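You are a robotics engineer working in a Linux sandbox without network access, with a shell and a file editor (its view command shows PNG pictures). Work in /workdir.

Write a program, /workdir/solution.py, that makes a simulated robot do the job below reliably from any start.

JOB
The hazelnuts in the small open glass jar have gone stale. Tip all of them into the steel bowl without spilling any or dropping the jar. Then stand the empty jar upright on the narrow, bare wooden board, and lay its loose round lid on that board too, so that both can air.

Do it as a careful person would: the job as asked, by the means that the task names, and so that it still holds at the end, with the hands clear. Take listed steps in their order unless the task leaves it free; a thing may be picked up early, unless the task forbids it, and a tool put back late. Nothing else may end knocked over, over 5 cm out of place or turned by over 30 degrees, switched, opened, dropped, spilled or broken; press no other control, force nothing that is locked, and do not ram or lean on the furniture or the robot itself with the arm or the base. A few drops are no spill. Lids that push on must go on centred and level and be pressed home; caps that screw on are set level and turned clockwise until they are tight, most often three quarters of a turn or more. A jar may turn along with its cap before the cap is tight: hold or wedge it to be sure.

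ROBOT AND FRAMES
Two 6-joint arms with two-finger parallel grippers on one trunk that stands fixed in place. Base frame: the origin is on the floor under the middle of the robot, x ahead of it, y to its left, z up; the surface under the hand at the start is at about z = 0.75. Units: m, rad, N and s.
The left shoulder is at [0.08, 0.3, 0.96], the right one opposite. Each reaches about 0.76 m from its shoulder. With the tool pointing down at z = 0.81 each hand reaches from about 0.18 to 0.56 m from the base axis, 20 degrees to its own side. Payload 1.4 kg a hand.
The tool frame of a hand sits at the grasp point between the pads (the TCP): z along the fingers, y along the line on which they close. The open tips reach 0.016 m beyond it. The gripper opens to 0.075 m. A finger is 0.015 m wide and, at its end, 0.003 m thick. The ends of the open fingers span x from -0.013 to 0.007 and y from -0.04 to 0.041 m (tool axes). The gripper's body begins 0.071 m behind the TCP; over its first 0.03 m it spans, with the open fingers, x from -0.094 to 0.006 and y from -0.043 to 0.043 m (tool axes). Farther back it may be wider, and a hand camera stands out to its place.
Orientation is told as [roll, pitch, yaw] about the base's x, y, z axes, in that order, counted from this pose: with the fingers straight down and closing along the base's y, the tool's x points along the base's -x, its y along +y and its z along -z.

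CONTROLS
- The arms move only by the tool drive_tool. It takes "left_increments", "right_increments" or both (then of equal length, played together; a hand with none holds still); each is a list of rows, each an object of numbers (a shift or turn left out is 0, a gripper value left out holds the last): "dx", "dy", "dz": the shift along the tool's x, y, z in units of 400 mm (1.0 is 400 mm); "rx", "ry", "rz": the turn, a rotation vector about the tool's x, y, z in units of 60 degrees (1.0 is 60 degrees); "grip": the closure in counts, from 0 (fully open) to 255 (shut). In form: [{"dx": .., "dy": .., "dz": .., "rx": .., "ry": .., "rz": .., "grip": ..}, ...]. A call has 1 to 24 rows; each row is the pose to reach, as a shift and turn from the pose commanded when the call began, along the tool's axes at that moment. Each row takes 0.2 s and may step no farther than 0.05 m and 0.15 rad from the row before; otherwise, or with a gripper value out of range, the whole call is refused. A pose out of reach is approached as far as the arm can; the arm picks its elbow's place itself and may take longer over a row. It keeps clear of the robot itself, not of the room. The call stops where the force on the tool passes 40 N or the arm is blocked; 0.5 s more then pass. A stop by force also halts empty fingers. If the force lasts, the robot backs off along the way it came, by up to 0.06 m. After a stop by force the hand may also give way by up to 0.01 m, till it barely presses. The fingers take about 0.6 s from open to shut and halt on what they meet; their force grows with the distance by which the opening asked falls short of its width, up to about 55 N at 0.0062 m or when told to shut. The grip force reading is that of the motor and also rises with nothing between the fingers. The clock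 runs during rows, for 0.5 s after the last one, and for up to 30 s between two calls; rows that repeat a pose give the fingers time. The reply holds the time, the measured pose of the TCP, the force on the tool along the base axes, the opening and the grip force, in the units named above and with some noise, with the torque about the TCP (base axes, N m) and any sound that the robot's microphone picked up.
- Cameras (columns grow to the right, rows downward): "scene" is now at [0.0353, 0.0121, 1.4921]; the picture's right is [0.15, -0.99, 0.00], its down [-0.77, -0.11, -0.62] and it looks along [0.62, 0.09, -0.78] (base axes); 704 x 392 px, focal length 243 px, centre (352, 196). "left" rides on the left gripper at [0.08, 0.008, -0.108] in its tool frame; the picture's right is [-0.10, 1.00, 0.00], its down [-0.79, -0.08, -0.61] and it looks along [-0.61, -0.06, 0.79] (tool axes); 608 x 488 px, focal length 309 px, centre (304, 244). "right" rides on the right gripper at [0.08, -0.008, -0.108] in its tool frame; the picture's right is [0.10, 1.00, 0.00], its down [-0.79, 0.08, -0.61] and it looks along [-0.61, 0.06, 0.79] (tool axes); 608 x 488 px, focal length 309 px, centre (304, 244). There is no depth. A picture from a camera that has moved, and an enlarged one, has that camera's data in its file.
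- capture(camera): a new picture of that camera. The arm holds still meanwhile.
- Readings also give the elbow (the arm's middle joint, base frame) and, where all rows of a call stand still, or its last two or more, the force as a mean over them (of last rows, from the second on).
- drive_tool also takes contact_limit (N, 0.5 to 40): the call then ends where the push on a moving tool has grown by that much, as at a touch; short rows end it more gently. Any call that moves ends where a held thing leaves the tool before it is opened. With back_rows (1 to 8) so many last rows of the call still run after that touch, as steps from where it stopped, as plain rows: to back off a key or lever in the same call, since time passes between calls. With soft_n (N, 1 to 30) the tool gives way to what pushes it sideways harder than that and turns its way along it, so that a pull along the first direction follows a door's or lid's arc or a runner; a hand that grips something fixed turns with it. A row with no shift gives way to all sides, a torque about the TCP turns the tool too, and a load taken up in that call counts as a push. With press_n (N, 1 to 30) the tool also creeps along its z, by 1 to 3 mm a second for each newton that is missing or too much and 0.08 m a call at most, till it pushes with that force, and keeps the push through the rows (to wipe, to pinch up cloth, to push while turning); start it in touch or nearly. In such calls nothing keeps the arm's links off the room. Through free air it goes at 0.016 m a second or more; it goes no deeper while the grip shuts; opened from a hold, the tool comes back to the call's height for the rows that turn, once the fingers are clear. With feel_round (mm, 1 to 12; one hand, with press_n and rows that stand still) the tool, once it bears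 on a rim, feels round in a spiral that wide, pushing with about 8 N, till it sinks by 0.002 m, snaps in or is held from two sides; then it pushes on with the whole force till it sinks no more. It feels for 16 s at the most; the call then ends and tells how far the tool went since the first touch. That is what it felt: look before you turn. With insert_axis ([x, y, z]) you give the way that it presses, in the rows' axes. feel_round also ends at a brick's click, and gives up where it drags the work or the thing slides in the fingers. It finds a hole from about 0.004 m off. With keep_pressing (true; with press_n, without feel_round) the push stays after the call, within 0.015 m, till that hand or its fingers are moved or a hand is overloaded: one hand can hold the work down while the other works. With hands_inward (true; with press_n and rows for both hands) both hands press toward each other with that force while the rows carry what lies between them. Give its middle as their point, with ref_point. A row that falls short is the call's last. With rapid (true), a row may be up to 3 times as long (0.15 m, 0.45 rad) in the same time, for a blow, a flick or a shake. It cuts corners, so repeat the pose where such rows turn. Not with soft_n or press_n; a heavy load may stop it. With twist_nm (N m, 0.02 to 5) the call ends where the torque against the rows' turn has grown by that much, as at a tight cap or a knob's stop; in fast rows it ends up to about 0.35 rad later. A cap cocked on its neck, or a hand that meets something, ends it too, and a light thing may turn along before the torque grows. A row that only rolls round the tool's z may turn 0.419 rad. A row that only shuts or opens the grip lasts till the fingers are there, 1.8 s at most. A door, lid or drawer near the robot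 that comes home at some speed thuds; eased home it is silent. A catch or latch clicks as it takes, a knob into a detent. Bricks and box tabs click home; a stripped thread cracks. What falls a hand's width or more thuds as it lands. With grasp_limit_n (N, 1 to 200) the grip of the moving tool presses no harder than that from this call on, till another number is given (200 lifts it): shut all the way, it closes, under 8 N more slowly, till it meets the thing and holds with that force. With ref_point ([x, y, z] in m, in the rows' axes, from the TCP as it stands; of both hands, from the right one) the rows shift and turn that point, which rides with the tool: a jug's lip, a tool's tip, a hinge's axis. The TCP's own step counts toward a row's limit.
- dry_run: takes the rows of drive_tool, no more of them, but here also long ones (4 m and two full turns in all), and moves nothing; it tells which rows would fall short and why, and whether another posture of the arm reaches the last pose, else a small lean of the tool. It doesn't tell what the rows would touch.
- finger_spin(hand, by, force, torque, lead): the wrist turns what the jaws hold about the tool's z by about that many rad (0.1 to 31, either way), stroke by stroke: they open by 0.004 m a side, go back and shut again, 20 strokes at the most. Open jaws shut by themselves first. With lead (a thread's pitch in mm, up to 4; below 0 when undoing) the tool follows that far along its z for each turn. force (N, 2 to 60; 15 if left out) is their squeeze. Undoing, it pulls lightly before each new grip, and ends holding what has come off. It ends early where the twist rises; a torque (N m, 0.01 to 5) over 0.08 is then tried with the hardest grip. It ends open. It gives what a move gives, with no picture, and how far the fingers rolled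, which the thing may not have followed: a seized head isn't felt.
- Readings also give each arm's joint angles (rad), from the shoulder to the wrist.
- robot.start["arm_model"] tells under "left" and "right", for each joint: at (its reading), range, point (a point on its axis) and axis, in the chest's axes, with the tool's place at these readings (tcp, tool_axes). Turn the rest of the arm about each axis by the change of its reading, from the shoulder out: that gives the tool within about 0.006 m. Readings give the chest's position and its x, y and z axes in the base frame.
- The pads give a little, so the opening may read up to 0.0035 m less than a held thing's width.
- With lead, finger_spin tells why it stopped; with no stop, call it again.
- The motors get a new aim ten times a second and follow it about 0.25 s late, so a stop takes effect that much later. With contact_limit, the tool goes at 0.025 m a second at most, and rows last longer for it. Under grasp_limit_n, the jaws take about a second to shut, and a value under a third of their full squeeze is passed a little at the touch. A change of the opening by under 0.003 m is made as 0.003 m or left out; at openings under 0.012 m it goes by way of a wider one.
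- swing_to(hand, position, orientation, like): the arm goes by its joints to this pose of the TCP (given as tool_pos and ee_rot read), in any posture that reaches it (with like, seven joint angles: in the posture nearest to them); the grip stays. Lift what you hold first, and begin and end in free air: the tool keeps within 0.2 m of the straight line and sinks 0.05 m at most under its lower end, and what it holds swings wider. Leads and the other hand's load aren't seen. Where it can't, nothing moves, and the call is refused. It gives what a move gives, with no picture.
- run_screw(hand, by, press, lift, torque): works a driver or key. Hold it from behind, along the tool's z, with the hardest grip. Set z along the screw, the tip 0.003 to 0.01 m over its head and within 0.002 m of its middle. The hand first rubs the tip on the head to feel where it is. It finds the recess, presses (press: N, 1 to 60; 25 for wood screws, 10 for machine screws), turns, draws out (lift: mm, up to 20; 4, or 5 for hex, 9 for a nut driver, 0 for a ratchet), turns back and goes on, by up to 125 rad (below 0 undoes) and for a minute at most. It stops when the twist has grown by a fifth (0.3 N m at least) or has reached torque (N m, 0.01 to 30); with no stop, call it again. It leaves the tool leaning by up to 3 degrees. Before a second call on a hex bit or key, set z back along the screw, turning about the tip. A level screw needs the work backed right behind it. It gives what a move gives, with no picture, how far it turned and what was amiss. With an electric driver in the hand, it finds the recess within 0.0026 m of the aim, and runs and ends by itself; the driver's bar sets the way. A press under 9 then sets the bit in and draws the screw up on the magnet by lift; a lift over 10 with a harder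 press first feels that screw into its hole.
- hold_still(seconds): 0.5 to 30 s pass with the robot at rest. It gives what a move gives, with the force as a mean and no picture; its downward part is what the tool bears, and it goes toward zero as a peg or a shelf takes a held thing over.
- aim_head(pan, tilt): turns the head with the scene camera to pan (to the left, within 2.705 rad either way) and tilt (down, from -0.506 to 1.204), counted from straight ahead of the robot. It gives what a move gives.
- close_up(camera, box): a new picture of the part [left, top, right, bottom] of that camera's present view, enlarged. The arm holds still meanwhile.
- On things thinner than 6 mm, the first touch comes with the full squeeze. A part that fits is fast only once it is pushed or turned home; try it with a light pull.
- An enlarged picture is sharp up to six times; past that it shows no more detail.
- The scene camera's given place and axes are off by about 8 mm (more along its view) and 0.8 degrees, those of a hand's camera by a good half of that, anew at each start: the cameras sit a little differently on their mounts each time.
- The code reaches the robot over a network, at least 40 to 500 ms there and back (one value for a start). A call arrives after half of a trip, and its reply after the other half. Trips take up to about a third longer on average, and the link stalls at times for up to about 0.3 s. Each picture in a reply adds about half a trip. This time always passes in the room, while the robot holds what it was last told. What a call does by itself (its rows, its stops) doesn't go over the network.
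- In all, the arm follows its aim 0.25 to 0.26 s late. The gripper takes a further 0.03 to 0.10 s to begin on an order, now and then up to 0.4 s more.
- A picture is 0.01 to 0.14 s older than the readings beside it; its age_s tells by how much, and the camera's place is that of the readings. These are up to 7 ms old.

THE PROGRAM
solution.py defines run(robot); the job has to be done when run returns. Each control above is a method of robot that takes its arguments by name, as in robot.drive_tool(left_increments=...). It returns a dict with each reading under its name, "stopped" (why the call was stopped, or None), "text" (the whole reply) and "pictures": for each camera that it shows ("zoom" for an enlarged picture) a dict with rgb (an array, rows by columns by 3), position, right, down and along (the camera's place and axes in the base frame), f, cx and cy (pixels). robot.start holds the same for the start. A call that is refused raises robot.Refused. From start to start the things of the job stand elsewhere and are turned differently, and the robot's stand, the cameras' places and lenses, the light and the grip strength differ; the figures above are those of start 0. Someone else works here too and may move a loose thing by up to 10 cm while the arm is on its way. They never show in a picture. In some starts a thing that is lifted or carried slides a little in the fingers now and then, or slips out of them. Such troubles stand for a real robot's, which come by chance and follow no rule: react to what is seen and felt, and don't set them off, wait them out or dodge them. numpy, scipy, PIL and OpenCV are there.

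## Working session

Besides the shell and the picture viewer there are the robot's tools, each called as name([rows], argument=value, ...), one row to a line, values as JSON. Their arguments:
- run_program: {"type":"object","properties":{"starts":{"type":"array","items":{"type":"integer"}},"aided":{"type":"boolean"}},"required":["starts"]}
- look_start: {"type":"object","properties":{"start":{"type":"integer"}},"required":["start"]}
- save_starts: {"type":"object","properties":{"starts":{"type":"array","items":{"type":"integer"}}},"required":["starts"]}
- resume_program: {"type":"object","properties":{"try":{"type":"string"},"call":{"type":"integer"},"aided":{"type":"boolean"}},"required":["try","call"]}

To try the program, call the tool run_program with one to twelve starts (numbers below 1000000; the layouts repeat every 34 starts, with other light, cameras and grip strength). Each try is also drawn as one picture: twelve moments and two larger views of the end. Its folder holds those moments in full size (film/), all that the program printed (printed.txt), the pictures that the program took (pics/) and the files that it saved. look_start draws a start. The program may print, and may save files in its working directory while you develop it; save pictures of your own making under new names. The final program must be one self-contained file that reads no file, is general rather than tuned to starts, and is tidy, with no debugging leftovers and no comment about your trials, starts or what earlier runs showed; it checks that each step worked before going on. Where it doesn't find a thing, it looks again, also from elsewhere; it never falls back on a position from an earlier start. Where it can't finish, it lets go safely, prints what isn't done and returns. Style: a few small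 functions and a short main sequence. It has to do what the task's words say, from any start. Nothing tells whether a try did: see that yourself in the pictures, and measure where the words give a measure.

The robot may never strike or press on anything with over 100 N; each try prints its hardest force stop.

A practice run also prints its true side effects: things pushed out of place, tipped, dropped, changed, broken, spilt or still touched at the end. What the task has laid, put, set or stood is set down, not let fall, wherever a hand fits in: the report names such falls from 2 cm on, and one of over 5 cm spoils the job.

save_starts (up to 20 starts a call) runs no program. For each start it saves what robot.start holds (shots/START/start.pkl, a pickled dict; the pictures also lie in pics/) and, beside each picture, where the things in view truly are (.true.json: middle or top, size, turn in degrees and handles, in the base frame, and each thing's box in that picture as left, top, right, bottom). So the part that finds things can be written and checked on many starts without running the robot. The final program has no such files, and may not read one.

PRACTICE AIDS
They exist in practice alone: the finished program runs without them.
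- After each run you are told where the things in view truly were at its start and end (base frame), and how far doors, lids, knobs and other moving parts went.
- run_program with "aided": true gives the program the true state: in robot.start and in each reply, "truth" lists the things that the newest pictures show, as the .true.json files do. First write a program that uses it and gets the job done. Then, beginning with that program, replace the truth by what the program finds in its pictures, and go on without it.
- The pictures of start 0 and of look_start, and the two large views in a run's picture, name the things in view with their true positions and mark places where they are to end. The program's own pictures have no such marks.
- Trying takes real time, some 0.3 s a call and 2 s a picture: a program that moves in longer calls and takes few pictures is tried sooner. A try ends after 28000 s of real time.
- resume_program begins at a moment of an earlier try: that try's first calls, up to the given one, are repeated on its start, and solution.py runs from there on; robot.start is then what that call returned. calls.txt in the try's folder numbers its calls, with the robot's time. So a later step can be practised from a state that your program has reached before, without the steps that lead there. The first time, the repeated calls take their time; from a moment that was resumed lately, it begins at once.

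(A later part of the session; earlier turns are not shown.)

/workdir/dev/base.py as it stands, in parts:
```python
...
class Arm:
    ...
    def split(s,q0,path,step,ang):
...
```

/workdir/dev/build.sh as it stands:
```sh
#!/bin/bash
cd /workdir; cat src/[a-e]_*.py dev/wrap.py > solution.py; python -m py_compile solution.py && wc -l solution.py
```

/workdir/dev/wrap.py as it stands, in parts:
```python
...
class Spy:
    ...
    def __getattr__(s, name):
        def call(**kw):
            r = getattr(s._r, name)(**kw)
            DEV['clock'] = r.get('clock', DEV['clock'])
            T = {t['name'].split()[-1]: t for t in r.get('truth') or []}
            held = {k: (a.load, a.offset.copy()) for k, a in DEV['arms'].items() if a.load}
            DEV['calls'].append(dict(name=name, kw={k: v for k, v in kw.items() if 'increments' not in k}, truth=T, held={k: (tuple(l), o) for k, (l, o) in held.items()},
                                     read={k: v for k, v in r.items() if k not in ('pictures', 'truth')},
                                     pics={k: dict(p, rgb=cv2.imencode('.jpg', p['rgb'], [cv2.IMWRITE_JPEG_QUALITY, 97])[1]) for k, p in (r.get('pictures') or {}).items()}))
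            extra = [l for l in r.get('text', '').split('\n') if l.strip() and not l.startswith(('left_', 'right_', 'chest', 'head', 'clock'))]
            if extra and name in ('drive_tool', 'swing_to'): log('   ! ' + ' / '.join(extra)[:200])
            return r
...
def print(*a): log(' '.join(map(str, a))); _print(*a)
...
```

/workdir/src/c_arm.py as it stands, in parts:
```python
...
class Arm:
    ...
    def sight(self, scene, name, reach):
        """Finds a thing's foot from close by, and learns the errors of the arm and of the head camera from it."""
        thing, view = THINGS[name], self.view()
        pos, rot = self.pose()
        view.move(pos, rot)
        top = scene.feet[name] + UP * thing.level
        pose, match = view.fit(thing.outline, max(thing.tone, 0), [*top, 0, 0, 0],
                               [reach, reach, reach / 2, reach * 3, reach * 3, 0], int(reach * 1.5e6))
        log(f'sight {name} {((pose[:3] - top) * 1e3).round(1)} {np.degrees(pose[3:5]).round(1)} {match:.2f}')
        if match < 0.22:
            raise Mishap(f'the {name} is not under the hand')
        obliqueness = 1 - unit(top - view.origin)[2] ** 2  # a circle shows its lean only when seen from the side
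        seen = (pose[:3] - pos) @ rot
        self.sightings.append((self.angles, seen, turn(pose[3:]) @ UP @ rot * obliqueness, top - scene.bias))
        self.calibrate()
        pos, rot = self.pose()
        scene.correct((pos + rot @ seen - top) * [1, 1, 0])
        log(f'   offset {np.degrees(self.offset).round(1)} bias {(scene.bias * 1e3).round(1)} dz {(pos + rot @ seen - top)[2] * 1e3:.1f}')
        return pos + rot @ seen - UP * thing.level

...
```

```bash
cd /workdir; cat runs/011_start6/log.txt
```

```text
[3 2s]    ! left joints allow a turn about the tool's z of: [2.094, -2.094]
[4 6s]    ! left joints allow a turn about the tool's z of: [2.269, -2.094]
[6 8s]    ! right joints allow a turn about the tool's z of: [2.094, -2.094]
[7 11s]    ! right joints allow a turn about the tool's z of: [2.094, -2.094]
[10 12s] track bowl [0.581 0.357 0.75 ] 0.50
[11 12s] track lid [ 0.345 -0.049  0.75 ] 0.49
[12 12s] track jar [0.328 0.137 0.75 ] 0.39
[13 12s] track board [ 0.605 -0.028  0.75 ] 0.44
[14 12s] pouring with left 154
[15 24s]    ! left joints allow a turn about the tool's z of: [3.316, -0.873]
[17 25s] sight jar [-20.3   0.5  -9.5] [ 4.9 -6.9] 0.31
[17 25s]    offset [ 0.5 -0.3 -0.7  0.3  1.8 -2.2] bias [-13.2  -1.4   0. ] dz -0.7
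[18 27s]    ! left joints allow a turn about the tool's z of: [3.491, -0.873]
[19 28s]    ! left joints allow a turn about the tool's z of: [3.491, -0.873]
[21 29s] sight jar [-3.4 -5.8 -3.7] [ 2.  -1.5] 0.22
[21 29s]    offset [ 0.7 -0.3 -0.6  0.5  2.3 -3.1] bias [-16.1  -6.9   0. ] dz -2.0
[22 31s]    ! left joints allow a turn about the tool's z of: [3.491, -0.873]
[23 32s]    ! left joints allow a turn about the tool's z of: [3.491, -0.873]
[25 33s] sight jar [ 1.8  1.5 -3.1] [-1.  2.] 0.23
[25 33s]    offset [ 0.7 -0.5 -0.6  0.3  2.4 -2.8] bias [-13.2  -5.4   0. ] dz -2.0
[26 35s]    ! left joints allow a turn about the tool's z of: [3.491, -0.698]
[26 35s] down [-1.   0.8  0.4]
[27 36s]    ! left joints allow a turn about the tool's z of: [3.491, -0.698]
[28 37s]    ! left joints allow a turn about the tool's z of: [3.491, -0.698]
[28 37s] down [ 6.4  1.3 -1.3]
[29 38s]    ! left joints allow a turn about the tool's z of: [3.491, -0.698]
[30 40s]    ! left joints allow a turn about the tool's z of: [3.491, -0.698]
[30 40s] width 0.0672
[31 41s]    ! left joints allow a turn about the tool's z of: [3.491, -0.698]
[32 42s]    ! left joints allow a turn about the tool's z of: [3.491, -0.698]
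[32 42s] lifted, weight 4.34
[33 46s]    ! left joints allow a turn about the tool's z of: [3.491, -0.524]
[34 46s] track bowl [0.567 0.352 0.75 ] 0.42
[35 48s]    ! left joints allow a turn about the tool's z of: [3.491, -0.524]
[35 48s] pour cost 6.6 knots 11 weight 3.96
[36 50s]    ! left joints allow a turn about the tool's z of: [2.967, -1.047]
[37 56s]    ! left joints allow a turn about the tool's z of: [2.443, -1.571]
[38 61s]    ! left joints allow a turn about the tool's z of: [1.571, -1.92]
[39 62s]    ! left joints allow a turn about the tool's z of: [1.396, -1.92]
[40 64s]    ! left joints allow a turn about the tool's z of: [1.571, -1.92]
[43 69s]    ! left joints allow a turn about the tool's z of: [2.793, -1.222]
[44 72s]    ! left joints allow a turn about the tool's z of: [3.491, -0.524]
[45 78s]    ! left joints allow a turn about the tool's z of: [3.491, -0.698]
[46 79s]    ! left joints allow a turn about the tool's z of: [3.491, -0.698]
[46 79s] hover [0.315 0.132 0.75 ] lean 0 cost 6.5 weight 3.48
[47 79s] track board [ 0.592 -0.034  0.75 ] 0.42
[48 81s]    ! left joints allow a turn about the tool's z of: [3.491, -0.698]
[49 82s]    ! left joints allow a turn about the tool's z of: [3.491, -0.698]
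[50 82s]    ! left joints allow a turn about the tool's z of: [3.491, -0.698]
[51 83s]    ! left joints allow a turn about the tool's z of: [3.491, -0.698]
[52 84s]    ! left joints allow a turn about the tool's z of: [3.491, -0.698]
[53 85s]    ! left joints allow a turn about the tool's z of: [3.491, -0.698]
[54 86s]    ! left joints allow a turn about the tool's z of: [3.491, -0.698]
[54 86s] touch [ 5.8 -1.1 -2.1] lags [2.3 1.7 2.3 1.7 2.3 6.  9.9]
[55 86s]    ! left joints allow a turn about the tool's z of: [3.491, -0.698]
[56 87s]    ! left joints allow a turn about the tool's z of: [3.491, -0.698]
[57 90s]    ! left joints allow a turn about the tool's z of: [3.316, -0.873]
[58 91s]    ! left joints allow a turn about the tool's z of: [3.316, -0.873]
[59 96s]    ! left joints allow a turn about the tool's z of: [2.094, -2.094]
[61 98s]    ! right joints allow a turn about the tool's z of: [2.094, -2.094]
[62 98s] track bowl [0.568 0.351 0.75 ] 0.47
[63 98s] track lid [ 0.332 -0.054  0.75 ] 0.50
[64 98s] track jar [0.328 0.131 0.75 ] 0.39
[65 98s] track board [ 0.592 -0.034  0.75 ] 0.43
[66 98s] margin -0.200
[66 98s] carry Carry(cost=np.float64(3.3515033155603384), side='right', dip=42, spot=array([ 0.6368065 , -0.01633016,  0.762     ]))
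[67 106s]    ! right joints allow a turn about the tool's z of: [2.094, -2.094]
[68 110s]    ! right joints allow a turn about the tool's z of: [2.094, -2.094]
[70 111s] sight jar [-15.1  33.7  20. ] [5.  1.3] 0.39
[70 111s]    offset [-1.5  0.9  0.6  1.6  2.1 -2.9] bias [-13.1   3.5   0. ] dz 0.3
[71 114s]    ! right joints allow a turn about the tool's z of: [2.094, -2.094]
[72 114s]    ! right joints allow a turn about the tool's z of: [1.92, -2.094]
[74 115s] sight jar [-3.9 -1.7  1.1] [ 2.1 -0.9] 0.37
[74 115s]    offset [-1.5  0.7  0.3  3.1  1.7 -3.4] bias [-19.5  -1.4   0. ] dz 0.4
[75 117s]    ! right joints allow a turn about the tool's z of: [1.92, -2.094]
[76 118s]    ! right joints allow a turn about the tool's z of: [1.92, -2.094]
[78 119s] sight jar [2.4 0.7 1. ] [ 1.  -1.1] 0.36
[78 119s]    offset [-1.5  0.6  0.2  3.8  1.9 -3.1] bias [-18.7  -2.2   0. ] dz 0.5
[79 122s]    ! right joints allow a turn about the tool's z of: [1.92, -2.094]
[79 122s] down [-3.9  0.1 -1.4]
[80 122s]    ! right joints allow a turn about the tool's z of: [2.094, -2.094]
[81 124s]    ! right joints allow a turn about the tool's z of: [2.094, -2.094]
[81 124s] down [ 0.3  1.1 -0.4]
[82 125s]    ! right joints allow a turn about the tool's z of: [1.92, -2.094]
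[83 126s]    ! right joints allow a turn about the tool's z of: [1.92, -2.094]
[83 126s] width 0.0659
[84 128s]    ! right joints allow a turn about the tool's z of: [1.92, -2.094]
[85 128s]    ! right joints allow a turn about the tool's z of: [1.92, -2.094]
[85 128s] lifted, weight 2.85
[86 133s]    ! right joints allow a turn about the tool's z of: [1.92, -2.094]
[87 134s]    ! right joints allow a turn about the tool's z of: [1.92, -2.094]
[87 134s] hover [ 0.631 -0.013  0.762] lean 0 cost 2.9 weight 2.36
[88 134s] track board [ 0.586 -0.031  0.75 ] 0.26
[89 136s]    ! right joints allow a turn about the tool's z of: [1.92, -2.094]
[90 136s]    ! right joints allow a turn about the tool's z of: [1.92, -2.094]
[91 137s]    ! right joints allow a turn about the tool's z of: [1.92, -2.094]
[92 138s]    ! right joints allow a turn about the tool's z of: [1.92, -2.094]
[93 139s]    ! right joints allow a turn about the tool's z of: [1.92, -2.094]
[93 139s] touch [-0.   0.  -1.7] lags [-1.5 -3.1 -1.7 -1.   2.3]
[94 140s]    ! right joints allow a turn about the tool's z of: [1.92, -2.094]
[95 141s]    ! right joints allow a turn about the tool's z of: [1.92, -2.094]
[96 143s]    ! right joints allow a turn about the tool's z of: [1.92, -2.094]
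[97 144s]    ! left joints allow a turn about the tool's z of: [2.094, -2.094]
[98 145s]    ! right joints allow a turn about the tool's z of: [1.92, -2.094]
[99 149s]    ! right joints allow a turn about the tool's z of: [2.094, -2.094]
[100 153s]    ! right joints allow a turn about the tool's z of: [2.269, -2.094]
[102 153s] track bowl [0.562 0.355 0.75 ] 0.46
[103 153s] track lid [ 0.327 -0.051  0.75 ] 0.50
[104 153s] track jar [ 0.647 -0.009  0.75 ] 0.44
[105 153s] track board [ 0.586 -0.031  0.75 ] 0.32
[106 153s] margin 0.048
[106 153s] carry Carry(cost=np.float64(1.8037402391285908), side='right', dip=60, spot=array([ 0.52627126, -0.05383168,  0.762     ]))
[107 161s]    ! right joints allow a turn about the tool's z of: [2.094, -2.269]
[109 162s] sight lid [-7.1 -5.   1.7] [ 1.  -0.2] 0.57
[109 162s]    offset [-0.5  0.7  0.2  3.8  1.6 -3.4] bias [-30.8  -2.3   0. ] dz 1.6
[110 165s]    ! right joints allow a turn about the tool's z of: [1.92, -2.269]
[111 165s]    ! right joints allow a turn about the tool's z of: [1.92, -2.269]
[113 166s] sight lid [0.6 0.7 2.1] [ 0.4 -0.8] 0.58
[113 166s]    offset [-0.2  0.7  0.2  4.   1.2 -3.8] bias [-32.5  -0.3   0. ] dz 1.9
[114 168s]    ! right joints allow a turn about the tool's z of: [1.92, -2.269]
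[115 169s]    ! right joints allow a turn about the tool's z of: [1.92, -2.269]
[117 170s] sight lid [-1.4 -1.7  1.8] [0.4 0.2] 0.57
[117 170s]    offset [-0.   0.7  0.2  4.1  1.2 -3.9] bias [-34.9  -1.3   0. ] dz 1.7
[118 172s]    ! right joints allow a turn about the tool's z of: [1.92, -2.269]
[118 172s] down [ 4.6 -0.2 -0.8]
[119 173s]    ! right joints allow a turn about the tool's z of: [1.92, -2.269]
[120 174s]    ! right joints allow a turn about the tool's z of: [1.92, -2.269]
[120 174s] down [-1.5 -0.6  1.1]
[121 175s]    ! right joints allow a turn about the tool's z of: [1.92, -2.269]
[122 176s]    ! right joints allow a turn about the tool's z of: [1.92, -2.269]
[122 176s] width 0.0563
[123 177s]    ! right joints allow a turn about the tool's z of: [1.92, -2.269]
[124 178s]    ! right joints allow a turn about the tool's z of: [1.92, -2.269]
[124 178s] lifted, weight 0.30
[125 181s]    ! right joints allow a turn about the tool's z of: [1.92, -2.094]
[126 182s]    ! right joints allow a turn about the tool's z of: [2.094, -2.094]
[126 182s] hover [ 0.51  -0.053  0.762] lean 0 cost 1.1 weight 0.29
[127 182s] track board [ 0.57 -0.03  0.75] 0.23
[128 183s]    ! right joints allow a turn about the tool's z of: [2.094, -2.094]
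[129 184s]    ! right joints allow a turn about the tool's z of: [2.094, -2.094]
[130 185s]    ! right joints allow a turn about the tool's z of: [2.094, -2.094]
[131 186s]    ! right joints allow a turn about the tool's z of: [2.094, -2.094]
[132 186s]    ! right joints allow a turn about the tool's z of: [2.094, -2.094]
[133 187s]    ! right joints allow a turn about the tool's z of: [2.094, -2.094]
[133 187s] touch [ 0.1 -1.2 -2.2] lags [ 0.8 -0.2 -0.3 -1.6  3.2  5.8]
[134 188s]    ! right joints allow a turn about the tool's z of: [2.094, -2.094]
[135 189s]    ! right joints allow a turn about the tool's z of: [2.094, -2.094]
[136 191s]    ! right joints allow a turn about the tool's z of: [2.094, -2.094]
[137 192s]    ! left joints allow a turn about the tool's z of: [2.094, -2.094]
[138 193s]    ! right joints allow a turn about the tool's z of: [2.094, -2.094]
[139 196s]    ! right joints allow a turn about the tool's z of: [2.094, -2.094]
[140 200s]    ! right joints allow a turn about the tool's z of: [2.094, -2.094]
[142 200s] track bowl [0.546 0.356 0.75 ] 0.47
[143 200s] track lid [ 0.521 -0.057  0.75 ] 0.52
[144 200s] track jar [ 0.631 -0.009  0.75 ] 0.43
[145 200s] track board [ 0.569 -0.03   0.75 ] 0.26
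[146 200s] margin 0.047
[146 200s] Done.
[146 200s] real 486s
```

View /workdir/runs/011_start6/film.png

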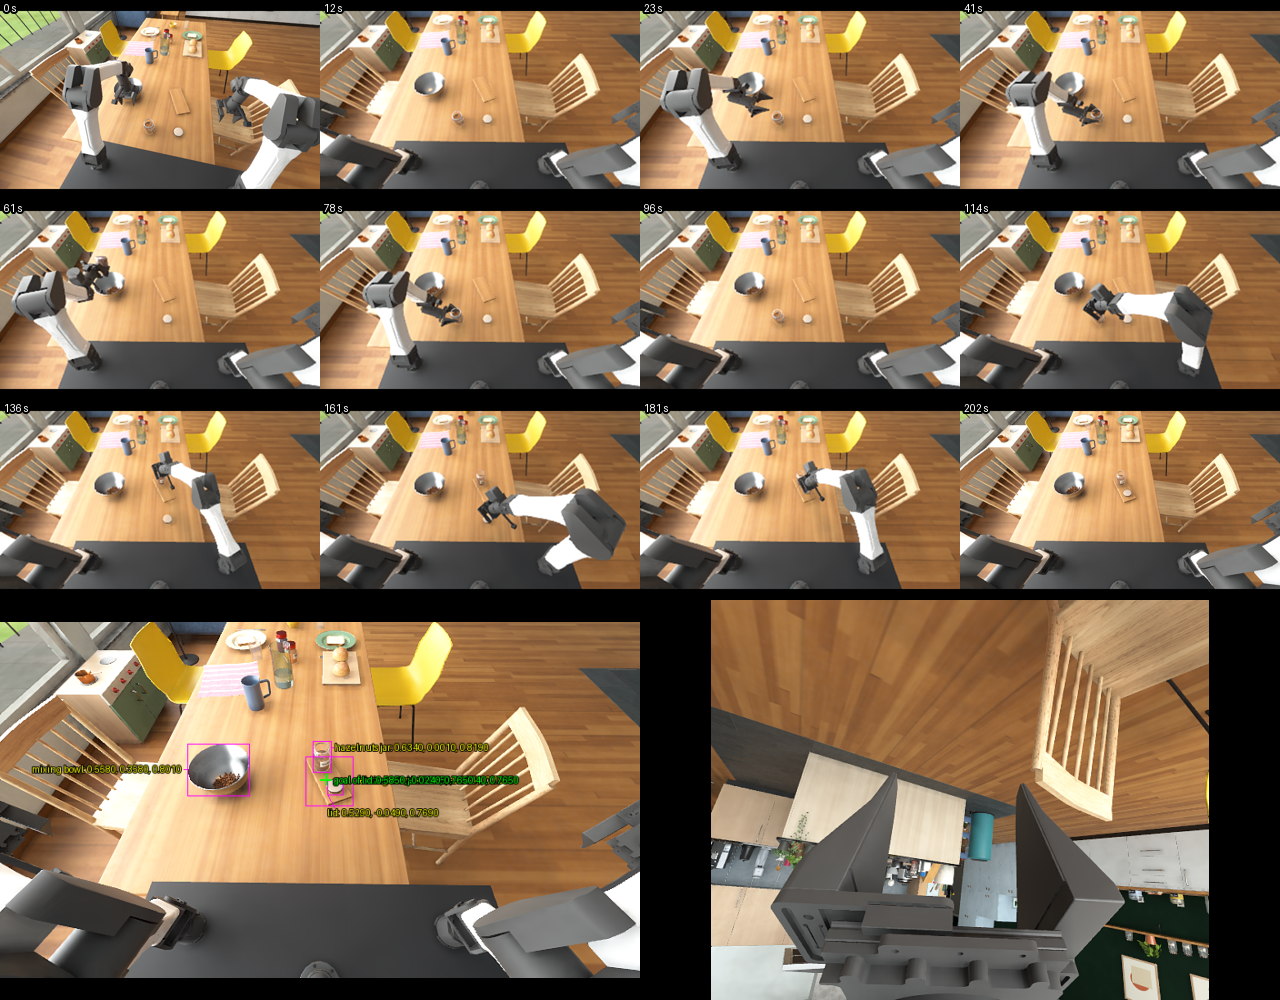

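```bash
cd /workdir; sed -i "s/'head', 'clock'))\]/'head', 'clock', 'left joints', 'right joints'))]/" dev/wrap.py; ls runs/011_start6/pics | tr '\n' ' '; python - <<'E'
import cv2,glob,numpy as np
fs=sorted(glob.glob('runs/011_start6/pics/*left.png'))+sorted(glob.glob('runs/011_start6/pics/*right.png'))
print(fs)
ims=[cv2.imread(f) for f in fs[:6]]
cv2.imwrite('view/a.png',np.vstack([np.hstack(ims[:3]),np.hstack(ims[3:6])]))
E
```

```text
000_left.json 000_left.png 000_right.json 000_right.png 000_scene.json 000_scene.png 002_scene.json 002_scene.png 011_zoom.json 011_zoom.png 012_zoom.json 012_zoom.png 013_zoom.json 013_zoom.png 014_zoom.json 014_zoom.png 015_zoom.json 015_zoom.png 017_zoom.json 017_zoom.png 021_left.json 021_left.png 026_left.json 026_left.png 030_left.json 030_left.png 042_zoom.json 042_zoom.png 052_left.json 052_left.png 059_zoom.json 059_zoom.png 077_zoom.json 077_zoom.png 078_zoom.json 078_zoom.png 079_zoom.json 079_zoom.png 080_zoom.json 080_zoom.png 081_zoom.json 081_zoom.png 086_right.json 086_right.png 091_right.json 091_right.png 095_right.json 095_right.png 107_zoom.json 107_zoom.png 124_zoom.json 124_zoom.png 125_zoom.json 125_zoom.png 126_zoom.json 126_zoom.png 127_zoom.json 127_zoom.png 128_zoom.json 128_zoom.png 132_right.json 132_right.png 136_right.json 136_right.png 141_right.json 141_right.png 152_zoom.json 152_zoom.png 168_zoom.json 168_zoom.png 169_zoom.json 169_zoom.png 170_zoom.json 170_zoom.png 171_zoom.json 171_zoom.png 173_zoom.json 173_zoom.png ['runs/011_start6/pics/000_left.png', 'runs/011_start6/pics/021_left.png', 'runs/011_start6/pics/026_left.png', 'runs/011_start6/pics/030_left.png', 'runs/011_start6/pics/052_left.png', 'runs/011_start6/pics/000_right.png', 'runs/011_start6/pics/086_right.png', 'runs/011_start6/pics/091_right.png',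 'runs/011_start6/pics/095_right.png', 'runs/011_start6/pics/132_right.png', 'runs/011_start6/pics/136_right.png', 'runs/011_start6/pics/141_right.png']
```

View /workdir/view/a.png

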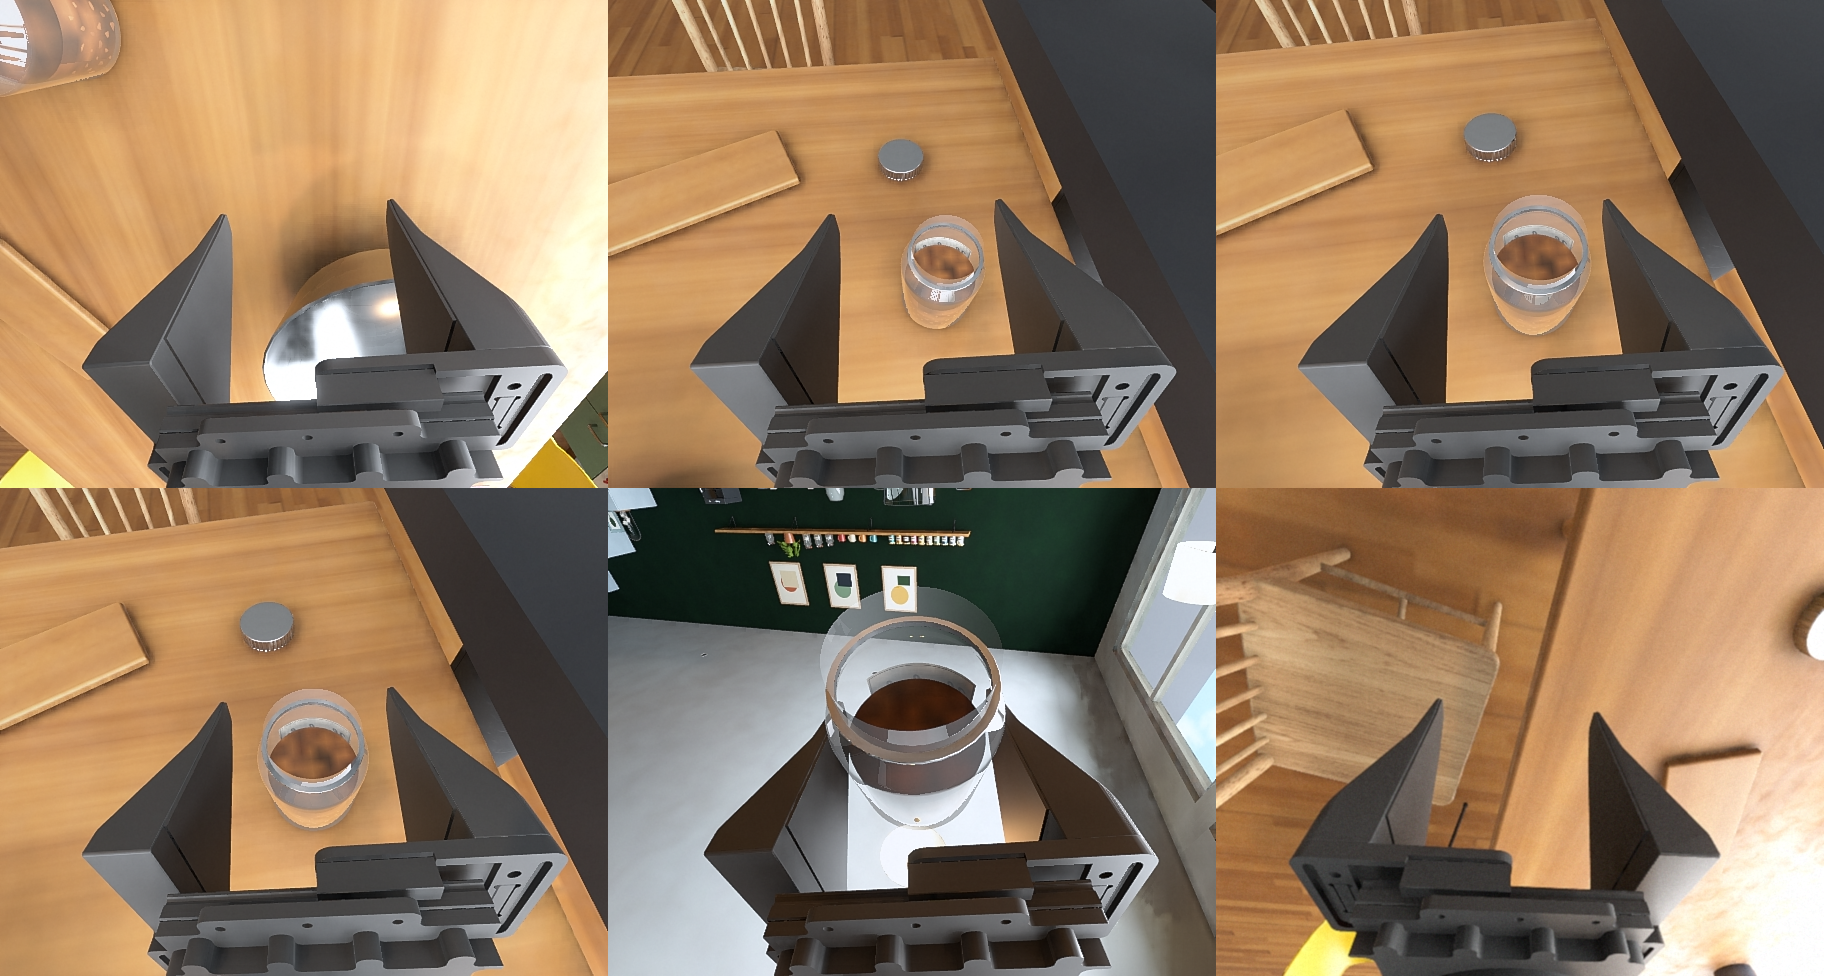

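```bash
cd /workdir; sed -i 's/if match < 0.22:/if match < 0.15:/' src/c_arm.py; dev/build.sh
```

```text
842 solution.py
```

run_program(starts=[0,1,2,3,4,5,7,8,9,16,18,23], aided=true)

```text
start 0: the program ran to its end; ended at 245 s after 168 calls; force stops 0; side effects: spilled 2 ml, and the words allow no drop; something was spilt; picture: runs/012_start0/film.png
truly, at the start (base frame, m): hazelnuts jar middle [0.454, 0.004, 0.807], turned 56.0 degrees; mixing bowl middle [0.624, 0.182, 0.801], turned -139.0 degrees; serving board middle [0.487, -0.261, 0.756], turned -114.0 degrees; lid middle [0.257, -0.116, 0.757], turned 135.0 degrees
truly, at the end (base frame, m): hazelnuts jar middle [0.463, -0.314, 0.819], turned 2.0 degrees; mixing bowl middle [0.624, 0.182, 0.801], turned -139.0 degrees; serving board middle [0.487, -0.261, 0.756], turned -114.0 degrees; lid middle [0.511, -0.199, 0.769], turned 93.0 degrees
Trouble: the jar is not under the hand.
Done.

start 1: the program ran to its end; ended at 219 s after 149 calls; force stops 0; side effects: none; picture: runs/012_start1/film.png
truly, at the start (base frame, m): hazelnuts jar middle [0.496, -0.013, 0.807], turned -110.0 degrees; mixing bowl middle [0.573, 0.222, 0.801], turned 87.0 degrees; serving board middle [0.664, -0.235, 0.756], turned -91.0 degrees; lid middle [0.48, -0.205, 0.757], turned -180.0 degrees
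truly, at the end (base frame, m): hazelnuts jar middle [0.67, -0.169, 0.819], turned -135.0 degrees; mixing bowl middle [0.573, 0.222, 0.801], turned 87.0 degrees; serving board middle [0.664, -0.235, 0.756], turned -91.0 degrees; lid middle [0.665, -0.295, 0.769], turned -162.0 degrees
Done.

start 2: the program ran to its end; ended at 157 s after 103 calls; force stops 0; side effects: none; picture: runs/012_start2/film.png
truly, at the start (base frame, m): hazelnuts jar middle [0.325, 0.146, 0.807], turned -37.0 degrees; mixing bowl middle [0.486, 0.478, 0.801], turned -135.0 degrees; serving board middle [0.501, -0.054, 0.756], turned 90.0 degrees; lid middle [0.33, -0.034, 0.757], turned -180.0 degrees
truly, at the end (base frame, m): hazelnuts jar middle [0.512, -0.003, 0.819], turned -49.0 degrees; mixing bowl middle [0.486, 0.478, 0.801], turned -135.0 degrees; serving board middle [0.501, -0.054, 0.756], turned 90.0 degrees; lid middle [0.504, -0.115, 0.769], turned -156.0 degrees
Done.

start 3: the program ran to its end; ended at 232 s after 152 calls; force stops 0; side effects: none; picture: runs/012_start3/film.png
truly, at the start (base frame, m): hazelnuts jar middle [0.436, 0.035, 0.807], turned 42.0 degrees; mixing bowl middle [0.646, 0.18, 0.801], turned 117.0 degrees; serving board middle [0.52, -0.236, 0.756], turned -165.0 degrees; lid middle [0.238, -0.097, 0.757], turned 135.0 degrees
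truly, at the end (base frame, m): hazelnuts jar middle [0.568, -0.215, 0.819], turned 13.0 degrees; mixing bowl middle [0.646, 0.18, 0.801], turned 117.0 degrees; serving board middle [0.521, -0.236, 0.756], turned -165.0 degrees; lid middle [0.452, -0.247, 0.769], turned 15.0 degrees
Done.

start 4: the program ran to its end; ended at 541 s after 258 calls; force stops 0; side effects: spilled 10 ml or g; spilled 10 ml, and the words allow no drop; something was spilt; picture: runs/012_start4/film.png
truly, at the start (base frame, m): hazelnuts jar middle [0.472, -0.205, 0.807], turned 83.0 degrees; mixing bowl middle [0.527, 0.19, 0.801], turned -71.0 degrees; serving board middle [0.658, -0.249, 0.756], turned -12.0 degrees; lid middle [0.48, -0.31, 0.757], turned -180.0 degrees
truly, at the end (base frame, m): hazelnuts jar middle [0.672, -0.253, 0.819], turned -160.0 degrees; mixing bowl middle [0.525, 0.191, 0.801], turned -71.0 degrees; serving board middle [0.658, -0.249, 0.756], turned -12.0 degrees; lid middle [0.599, -0.234, 0.769], turned -180.0 degrees
Trouble: the right arm was stopped: stopped in row 1 (right hand): the arm was blocked; the commanded pose is now the measured one.
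Trouble: the right arm was stopped: stopped in row 23 (right hand): the arm was blocked; the commanded pose is now the measured one.
Trouble: the right arm was stopped: stopped in row 6 (right hand): the arm was blocked; the commanded pose is now the measured one.
Done.

start 5: the program ran to its end; ended at 236 s after 177 calls; force stops 0; side effects: spilled 2 ml, and the words allow no drop; something was spilt; picture: runs/012_start5/film.png
truly, at the start (base frame, m): hazelnuts jar middle [0.481, -0.095, 0.807], turned 57.0 degrees; mixing bowl middle [0.6, 0.113, 0.801], turned -175.0 degrees; serving board middle [0.694, -0.145, 0.756], turned 101.0 degrees; lid middle [0.43, -0.297, 0.757], turned -180.0 degrees
truly, at the end (base frame, m): hazelnuts jar middle [0.673, -0.083, 0.819], turned 60.0 degrees; mixing bowl middle [0.6, 0.113, 0.801], turned -175.0 degrees; serving board middle [0.694, -0.145, 0.756], turned 101.0 degrees; lid middle [0.699, -0.213, 0.769], turned -174.0 degrees
Trouble: no arm can bring the lid to the board.
Trouble: no arm can bring the lid to the board.
Trouble: no arm can bring the lid to the board.
Trouble: no arm can bring the lid to the board.
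Trouble: no arm can bring the lid to the board.
Not done: laying the lid on the board

start 7: the program ran to its end; ended at 201 s after 108 calls; force stops 0; side effects: spilled 1 ml, and the words allow no drop; picture: runs/012_start7/film.png
truly, at the start (base frame, m): hazelnuts jar middle [0.547, -0.025, 0.807], turned 115.0 degrees; mixing bowl middle [0.639, 0.24, 0.801], turned 68.0 degrees; serving board middle [0.402, -0.216, 0.756], turned 5.0 degrees; lid middle [0.298, -0.086, 0.757], turned 135.0 degrees
truly, at the end (base frame, m): hazelnuts jar middle [0.339, -0.213, 0.819], turned -38.0 degrees; mixing bowl middle [0.639, 0.24, 0.801], turned 68.0 degrees; serving board middle [0.402, -0.216, 0.756], turned 5.0 degrees; lid middle [0.461, -0.208, 0.769], turned 141.0 degrees
Done.

start 8: the program ran to its end; ended at 286 s after 185 calls; force stops 0; side effects: none; picture: runs/012_start8/film.png
truly, at the start (base frame, m): hazelnuts jar middle [0.648, 0.067, 0.807], turned -179.0 degrees; mixing bowl middle [0.546, 0.254, 0.801], turned 2.0 degrees; serving board middle [0.739, -0.142, 0.756], turned -128.0 degrees; lid middle [0.508, -0.15, 0.757], turned -180.0 degrees
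truly, at the end (base frame, m): hazelnuts jar middle [0.747, -0.132, 0.819], turned 139.0 degrees; mixing bowl middle [0.546, 0.254, 0.801], turned 2.0 degrees; serving board middle [0.739, -0.142, 0.756], turned -128.0 degrees; lid middle [0.681, -0.2, 0.769], turned -174.0 degrees
Done.

start 9: the program ran to its end; ended at 305 s after 208 calls; force stops 0; side effects: none; picture: runs/012_start9/film.png
truly, at the start (base frame, m): hazelnuts jar middle [0.593, -0.008, 0.807], turned 134.0 degrees; mixing bowl middle [0.666, 0.31, 0.801], turned -32.0 degrees; serving board middle [0.552, -0.203, 0.756], turned -7.0 degrees; lid middle [0.397, 0.001, 0.757], turned 135.0 degrees
truly, at the end (base frame, m): hazelnuts jar middle [0.607, -0.194, 0.819], turned -34.0 degrees; mixing bowl middle [0.666, 0.31, 0.801], turned -32.0 degrees; serving board middle [0.552, -0.203, 0.756], turned -7.0 degrees; lid middle [0.495, -0.187, 0.769], turned 111.0 degrees
Trouble: the jar is not under the hand.
Done.

start 16: the program ran to its end; ended at 273 s after 188 calls; force stops 0; side effects: spilled 2 ml, and the words allow no drop; something was spilt; picture: runs/012_start16/film.png
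truly, at the start (base frame, m): hazelnuts jar middle [0.509, -0.066, 0.807], turned -91.0 degrees; mixing bowl middle [0.63, 0.131, 0.801], turned -41.0 degrees; serving board middle [0.757, -0.166, 0.756], turned 88.0 degrees; lid middle [0.541, -0.3, 0.757], turned -180.0 degrees
truly, at the end (base frame, m): hazelnuts jar middle [0.762, -0.116, 0.819], turned -104.0 degrees; mixing bowl middle [0.63, 0.131, 0.801], turned -41.0 degrees; serving board middle [0.757, -0.166, 0.756], turned 88.0 degrees; lid middle [0.757, -0.233, 0.769], turned -173.0 degrees
Done.

start 18: the program ran to its end; ended at 236 s after 150 calls; force stops 0; side effects: spilled 7 ml or g; spilled 7 ml, and the words allow no drop; something was spilt; picture: runs/012_start18/film.png
truly, at the start (base frame, m): hazelnuts jar middle [0.409, 0.084, 0.807], turned 166.0 degrees; mixing bowl middle [0.803, 0.074, 0.801], turned 161.0 degrees; serving board middle [0.628, -0.232, 0.756], turned -149.0 degrees; lid middle [0.332, -0.135, 0.757], turned 135.0 degrees
truly, at the end (base frame, m): hazelnuts jar middle [0.674, -0.203, 0.819], turned 125.0 degrees; mixing bowl middle [0.803, 0.074, 0.801], turned 161.0 degrees; serving board middle [0.628, -0.232, 0.756], turned -149.0 degrees; lid middle [0.576, -0.262, 0.769], turned 117.0 degrees
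Done.

start 23: the program ran to its end; ended at 349 s after 221 calls; force stops 0; side effects: none; picture: runs/012_start23/film.png
truly, at the start (base frame, m): hazelnuts jar middle [0.696, -0.042, 0.807], turned -168.0 degrees; mixing bowl middle [0.622, 0.213, 0.801], turned 141.0 degrees; serving board middle [0.782, -0.233, 0.756], turned 166.0 degrees; lid middle [0.578, -0.2, 0.757], turned -180.0 degrees
truly, at the end (base frame, m): hazelnuts jar middle [0.79, -0.232, 0.819], turned 170.0 degrees; mixing bowl middle [0.622, 0.213, 0.801], turned 141.0 degrees; serving board middle [0.782, -0.233, 0.756], turned 166.0 degrees; lid middle [0.699, -0.22, 0.769], turned 175.0 degrees
Trouble: no arm can bring the lid to the board.
Trouble: no arm can bring the lid to the board.
Trouble: no arm can bring the lid to the board.
Trouble: no arm can bring the lid to the board.
Trouble: no arm can bring the lid to the board.
Not done: laying the lid on the board
```

```bash
cd /workdir; for s in 0 1 2 3 4 5 7 8 9 16 18 23; do echo "== $s"; grep -E "pour|lifted|Trouble|direct|real" runs/012_start$s/log.txt | cut -c1-170 | uniq -f2| head -12; done
```

```text
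== 0
[14 12s] pouring with left 154
[33 45s] lifted, weight 3.35
[38 58s] pour cost 6.7 knots 11 weight 4.46
[78 133s] Trouble: the jar is not under the hand.
[107 172s] lifted, weight 3.15
[147 220s] lifted, weight 0.00
[168 243s] real 1059s
== 1
[14 12s] pouring with left 154
[33 46s] lifted, weight 3.83
[38 59s] pour cost 6.6 knots 11 weight 4.55
[89 147s] lifted, weight 3.26
[128 195s] lifted, weight 0.00
[149 217s] real 697s
== 2
[14 13s] pouring with left 154
[32 45s] lifted, weight 3.75
[35 52s] pour cost 6.6 knots 11 weight 3.56
[82 131s] lifted, weight 0.34
[103 154s] real 509s
== 3
[14 12s] pouring with left 154
[33 46s] lifted, weight 3.66
[38 60s] pour cost 6.6 knots 11 weight 4.05
[90 153s] lifted, weight 2.56
[130 206s] lifted, weight 0.00
[152 230s] real 736s
== 4
[14 16s] pouring with right 154
[33 62s] lifted, weight 3.30
[38 78s] Trouble: the right arm was stopped: stopped in row 1 (right hand): the arm was blocked; the commanded pose is now the measured one.
[60 117s] pouring with right 154
[79 158s] lifted, weight 3.47
[84 174s] pour cost 7.0 knots 11 weight 4.45
[87 188s] Trouble: the right arm was stopped: stopped in row 23 (right hand): the arm was blocked; the commanded pose is now the measured one.
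[110 229s] pouring with right 154
[129 270s] lifted, weight 3.30
[134 286s] pour cost 7.0 knots 11 weight 3.29
[141 312s] Trouble: the right arm was stopped: stopped in row 6 (right hand): the arm was blocked; the commanded pose is now the measured one.
[164 353s] pouring with right 154
== 5
[14 12s] pouring with right 154
[33 45s] lifted, weight 2.96
[38 59s] pour cost 7.1 knots 11 weight 3.63
[88 145s] lifted, weight 3.30
[126 191s] lifted, weight 0.40
[149 214s] Trouble: no arm can bring the lid to the board.
[177 235s] real 781s
== 7
[14 15s] pouring with left 154
[33 57s] lifted, weight 4.50
[38 73s] pour cost 6.6 knots 11 weight 4.21
[87 170s] lifted, weight 0.00
[108 196s] real 622s
== 8
[14 13s] direct inf staged Carry(cost=np.float64(9.270125653509304), side='left', dip=42, spot=array([0.48, 0.  , 0.75]))
[33 52s] lifted, weight 4.22
[54 76s] pouring with left 154
[73 110s] lifted, weight 3.90
[76 115s] pour cost 6.6 knots 11 weight 3.81
[125 202s] lifted, weight 2.39
[163 258s] lifted, weight 0.00
[185 283s] real 1442s
== 9
[14 13s] pouring with left 147
[22 32s] Trouble: the jar is not under the hand.
[32 44s] direct inf staged Carry(cost=np.float64(8.999876687907173), side='left', dip=42, spot=array([0.544, 0.096, 0.75 ]))
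[51 75s] lifted, weight 3.71
[73 98s] pouring with left 147
[92 128s] lifted, weight 3.37
[95 134s] pour cost 7.5 knots 11 weight 3.78
[144 224s] lifted, weight 3.49
[186 280s] lifted, weight 0.00
[208 302s] real 1495s
== 16
[14 12s] pouring with left 154
[33 47s] lifted, weight 4.30
[38 61s] pour cost 6.6 knots 11 weight 4.19
[89 150s] lifted, weight 3.38
[128 200s] lifted, weight 0.63
[167 247s] lifted, weight 0.06
[188 271s] real 827s
== 18
[14 13s] direct 10.9 staged Carry(cost=np.float64(11.609933234465293), side='right', dip=55, spot=array([0.352, 0.   , 0.75 ]))
[14 13s] pouring with left 154
[33 49s] lifted, weight 3.49
[38 63s] pour cost 9.7 knots 11 weight 4.49
[89 157s] lifted, weight 2.85
[129 210s] lifted, weight 0.52
[150 233s] real 743s
== 23
[14 14s] direct inf staged Carry(cost=np.float64(9.91209349041278), side='right', dip=32, spot=array([0.544, 0.064, 0.75 ]))
[33 56s] lifted, weight 3.77
[54 82s] pouring with left 154
[73 118s] lifted, weight 3.67
[76 124s] pour cost 6.7 knots 11 weight 3.83
[126 219s] lifted, weight 2.86
[165 280s] lifted, weight 0.58
[193 315s] Trouble: no arm can bring the lid to the board.
[221 344s] real 1607s
```

View /workdir/runs/012_start0/film.png

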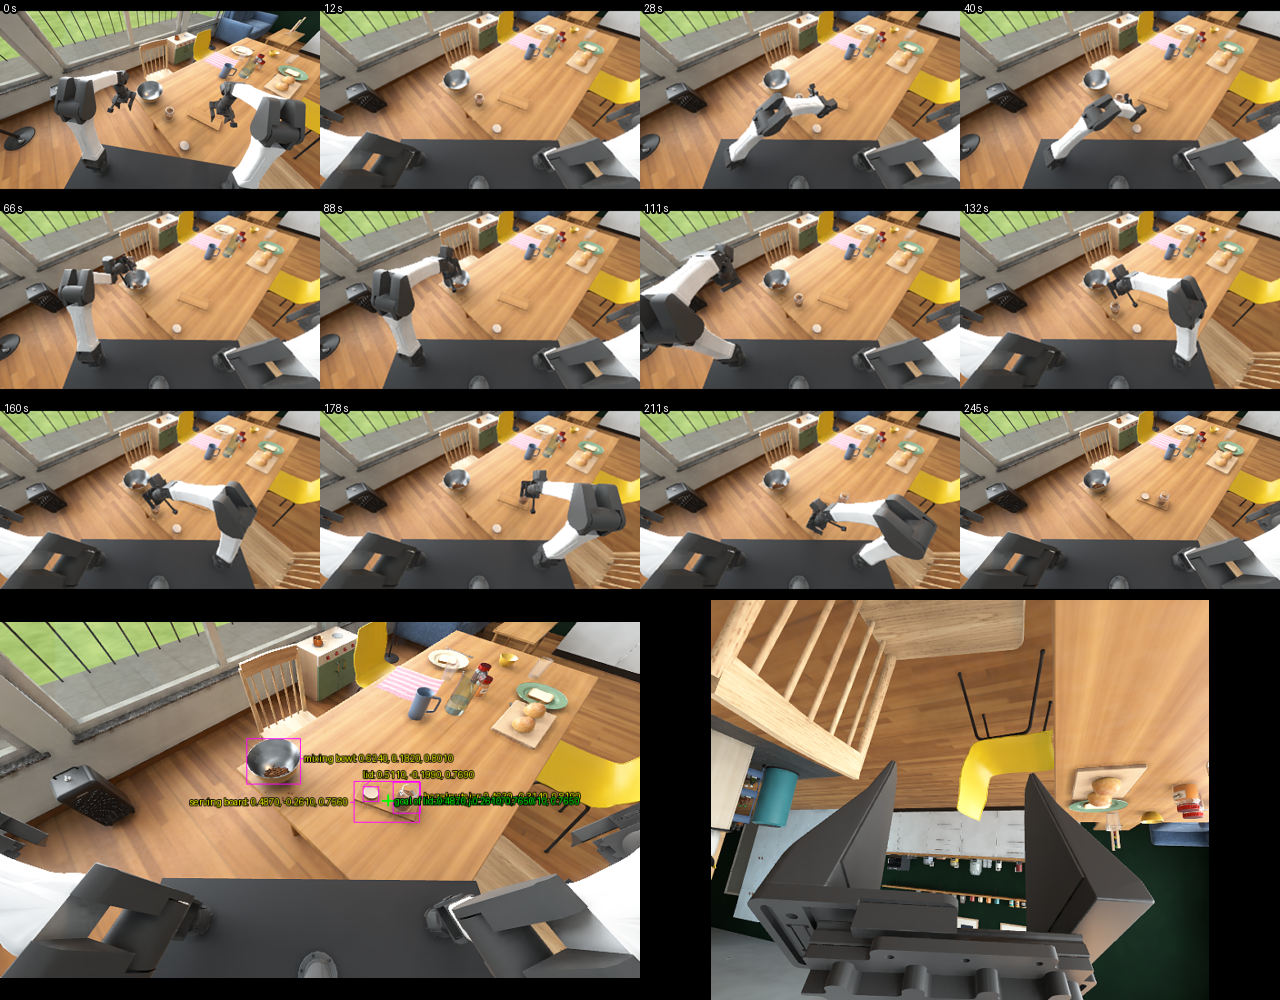

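```bash
cd /workdir; python - <<'E'
import pickle
C=pickle.load(open('runs/012_start0/calls.pkl','rb'))
for i in range(33,50):
    c=C[i]; print(i+1,c['name'],c['read'].get('clock'), c['read'].get('left_force'), c['read'].get('left_grip_width'),{k:{a:b for a,b in v.items() if a not in('name','box')} for k,v in c['truth'].items() if k in('jar',)}, list(c['truth']))
    t=[l for l in c['read'].get('text','').split('\n') if not l.startswith(('left','right','chest','head','clock'))]
    if t: print('    ',t)
E
cat runs/012_start0/printed.txt; ls runs/012_start0/film; cat runs/012_start0/calls.txt | sed -n 33,50p
```

```text
34 drive_tool 49.1 [2.0, -2.9, -4.7] 0.0678 {'jar': {'centre': [0.484, 0.109, 0.949], 'size': [0.068, 0.068, 0.114], 'yaw': 82.0, 'tilt': 61, 'foot_top_z': [0.882, 1.017]}} ['jar', 'bowl', 'board', 'lid']
35 drive_tool 53.2 [-1.7, -0.6, -5.3] 0.0678 {'jar': {'centre': [0.563, 0.166, 0.932], 'size': [0.068, 0.068, 0.114], 'yaw': -58.0, 'tilt': 102, 'foot_top_z': [0.873, 0.99]}} ['jar', 'bowl', 'board', 'lid']
36 drive_tool 57.2 [-4.8, -0.4, -1.3] 0.0678 {'jar': {'centre': [0.658, 0.257, 0.926], 'size': [0.068, 0.068, 0.114], 'yaw': -31.0, 'tilt': 62, 'foot_top_z': [0.868, 0.985]}} ['jar', 'bowl', 'board', 'lid']
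37 close_up None None None {'jar': {'centre': [0.658, 0.257, 0.926], 'size': [0.068, 0.068, 0.114], 'yaw': -31.0, 'tilt': 62, 'foot_top_z': [0.867, 0.985]}} ['jar', 'bowl', 'board', 'lid']
     ['3.09 times; it has an f, cx and cy of its own']
38 drive_tool 58.2 [2.1, 0.5, -1.9] 0.0678 {'jar': {'centre': [0.658, 0.257, 0.923], 'size': [0.068, 0.068, 0.114], 'yaw': -31.0, 'tilt': 63, 'foot_top_z': [0.866, 0.981]}} ['jar', 'bowl', 'board', 'lid']
39 drive_tool 60.6 [-8.6, -1.0, -2.5] 0.0678 {'jar': {'centre': [0.675, 0.248, 0.924], 'size': [0.068, 0.068, 0.114], 'yaw': -44.0, 'tilt': 93, 'foot_top_z': [0.885, 0.963]}} ['jar', 'bowl', 'board', 'lid']
40 drive_tool 66.0 [10.6, -0.4, -6.6] 0.0678 {'jar': {'centre': [0.67, 0.209, 0.938], 'size': [0.068, 0.068, 0.114], 'yaw': -63.0, 'tilt': 128, 'foot_top_z': [0.87, 1.006]}} ['jar', 'bowl', 'board', 'lid']
41 drive_tool 71.1 [4.2, 0.2, -4.8] 0.0678 {'jar': {'centre': [0.619, 0.19, 1.013], 'size': [0.068, 0.068, 0.114], 'yaw': -58.0, 'tilt': 164, 'foot_top_z': [0.946, 1.081]}} ['jar', 'bowl', 'board', 'lid']
42 drive_tool 72.9 [4.3, 0.5, -4.4] 0.0678 {'jar': {'centre': [0.618, 0.188, 1.015], 'size': [0.068, 0.068, 0.114], 'yaw': -58.0, 'tilt': 165, 'foot_top_z': [0.948, 1.083]}} ['jar', 'bowl', 'board', 'lid']
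43 drive_tool 74.6 [4.5, -0.9, -4.1] 0.0678 {'jar': {'centre': [0.618, 0.188, 1.016], 'size': [0.068, 0.068, 0.114], 'yaw': -58.0, 'tilt': 165, 'foot_top_z': [0.948, 1.083]}} ['jar', 'bowl', 'board', 'lid']
44 hold_still 75.7 [3.4, -1.0, -3.6] 0.0678 {'jar': {'centre': [0.618, 0.188, 1.016], 'size': [0.068, 0.068, 0.114], 'yaw': -58.0, 'tilt': 165, 'foot_top_z': [0.948, 1.083]}} ['jar', 'bowl', 'board', 'lid']
45 capture None None None {'jar': {'centre': [0.618, 0.188, 1.016], 'size': [0.068, 0.068, 0.114], 'yaw': -58.0, 'tilt': 165, 'foot_top_z': [0.948, 1.083]}} ['jar', 'bowl', 'board', 'lid']
     ['taken']
46 drive_tool 79.0 [0.8, 0.2, -2.3] 0.0678 {'jar': {'centre': [0.679, 0.222, 0.929], 'size': [0.068, 0.068, 0.114], 'yaw': -57.0, 'tilt': 111, 'foot_top_z': [0.876, 0.983]}} ['jar', 'bowl', 'board', 'lid']
47 drive_tool 82.1 [-6.9, -1.7, -2.4] 0.0678 {'jar': {'centre': [0.663, 0.257, 0.942], 'size': [0.068, 0.068, 0.114], 'yaw': -32.0, 'tilt': 64, 'foot_top_z': [0.887, 0.998]}} ['jar', 'bowl', 'board', 'lid']
48 drive_tool 88.2 [-7.0, 2.5, -4.6] 0.0678 {'jar': {'centre': [0.568, 0.168, 0.945], 'size': [0.068, 0.068, 0.114], 'yaw': -57.0, 'tilt': 103, 'foot_top_z': [0.885, 1.005]}} ['jar', 'bowl', 'board', 'lid']
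49 drive_tool 92.3 [-4.7, 5.9, -4.2] 0.0678 {'jar': {'centre': [0.485, 0.112, 0.958], 'size': [0.068, 0.068, 0.114], 'yaw': 81.0, 'tilt': 62, 'foot_top_z': [0.891, 1.025]}} ['jar', 'bowl', 'board', 'lid']
50 drive_tool 96.2 [-0.1, -1.1, -1.3] 0.0678 {'jar': {'centre': [0.454, -0.003, 0.849], 'size': [0.068, 0.068, 0.114], 'yaw': 56.0, 'tilt': 3, 'foot_top_z': [0.79, 0.907]}} ['jar', 'bowl', 'board', 'lid']
Trouble: the jar is not under the hand.
Done.
00_0s.png
01_12s.png
02_28s.png
03_40s.png
04_66s.png
05_88s.png
06_111s.png
07_132s.png
08_160s.png
09_178s.png
10_211s.png
11_245s.png
33 44.7 s drive_tool
34 49.1 s drive_tool
35 53.2 s drive_tool
36 57.2 s drive_tool
37 57.2 s close_up
38 58.2 s drive_tool
39 60.6 s drive_tool
40 66.0 s drive_tool
41 71.1 s drive_tool
42 72.9 s drive_tool
43 74.6 s drive_tool
44 75.7 s hold_still
45 75.7 s capture
46 79.0 s drive_tool
47 82.1 s drive_tool
48 88.2 s drive_tool
49 92.3 s drive_tool
50 96.2 s drive_tool
```

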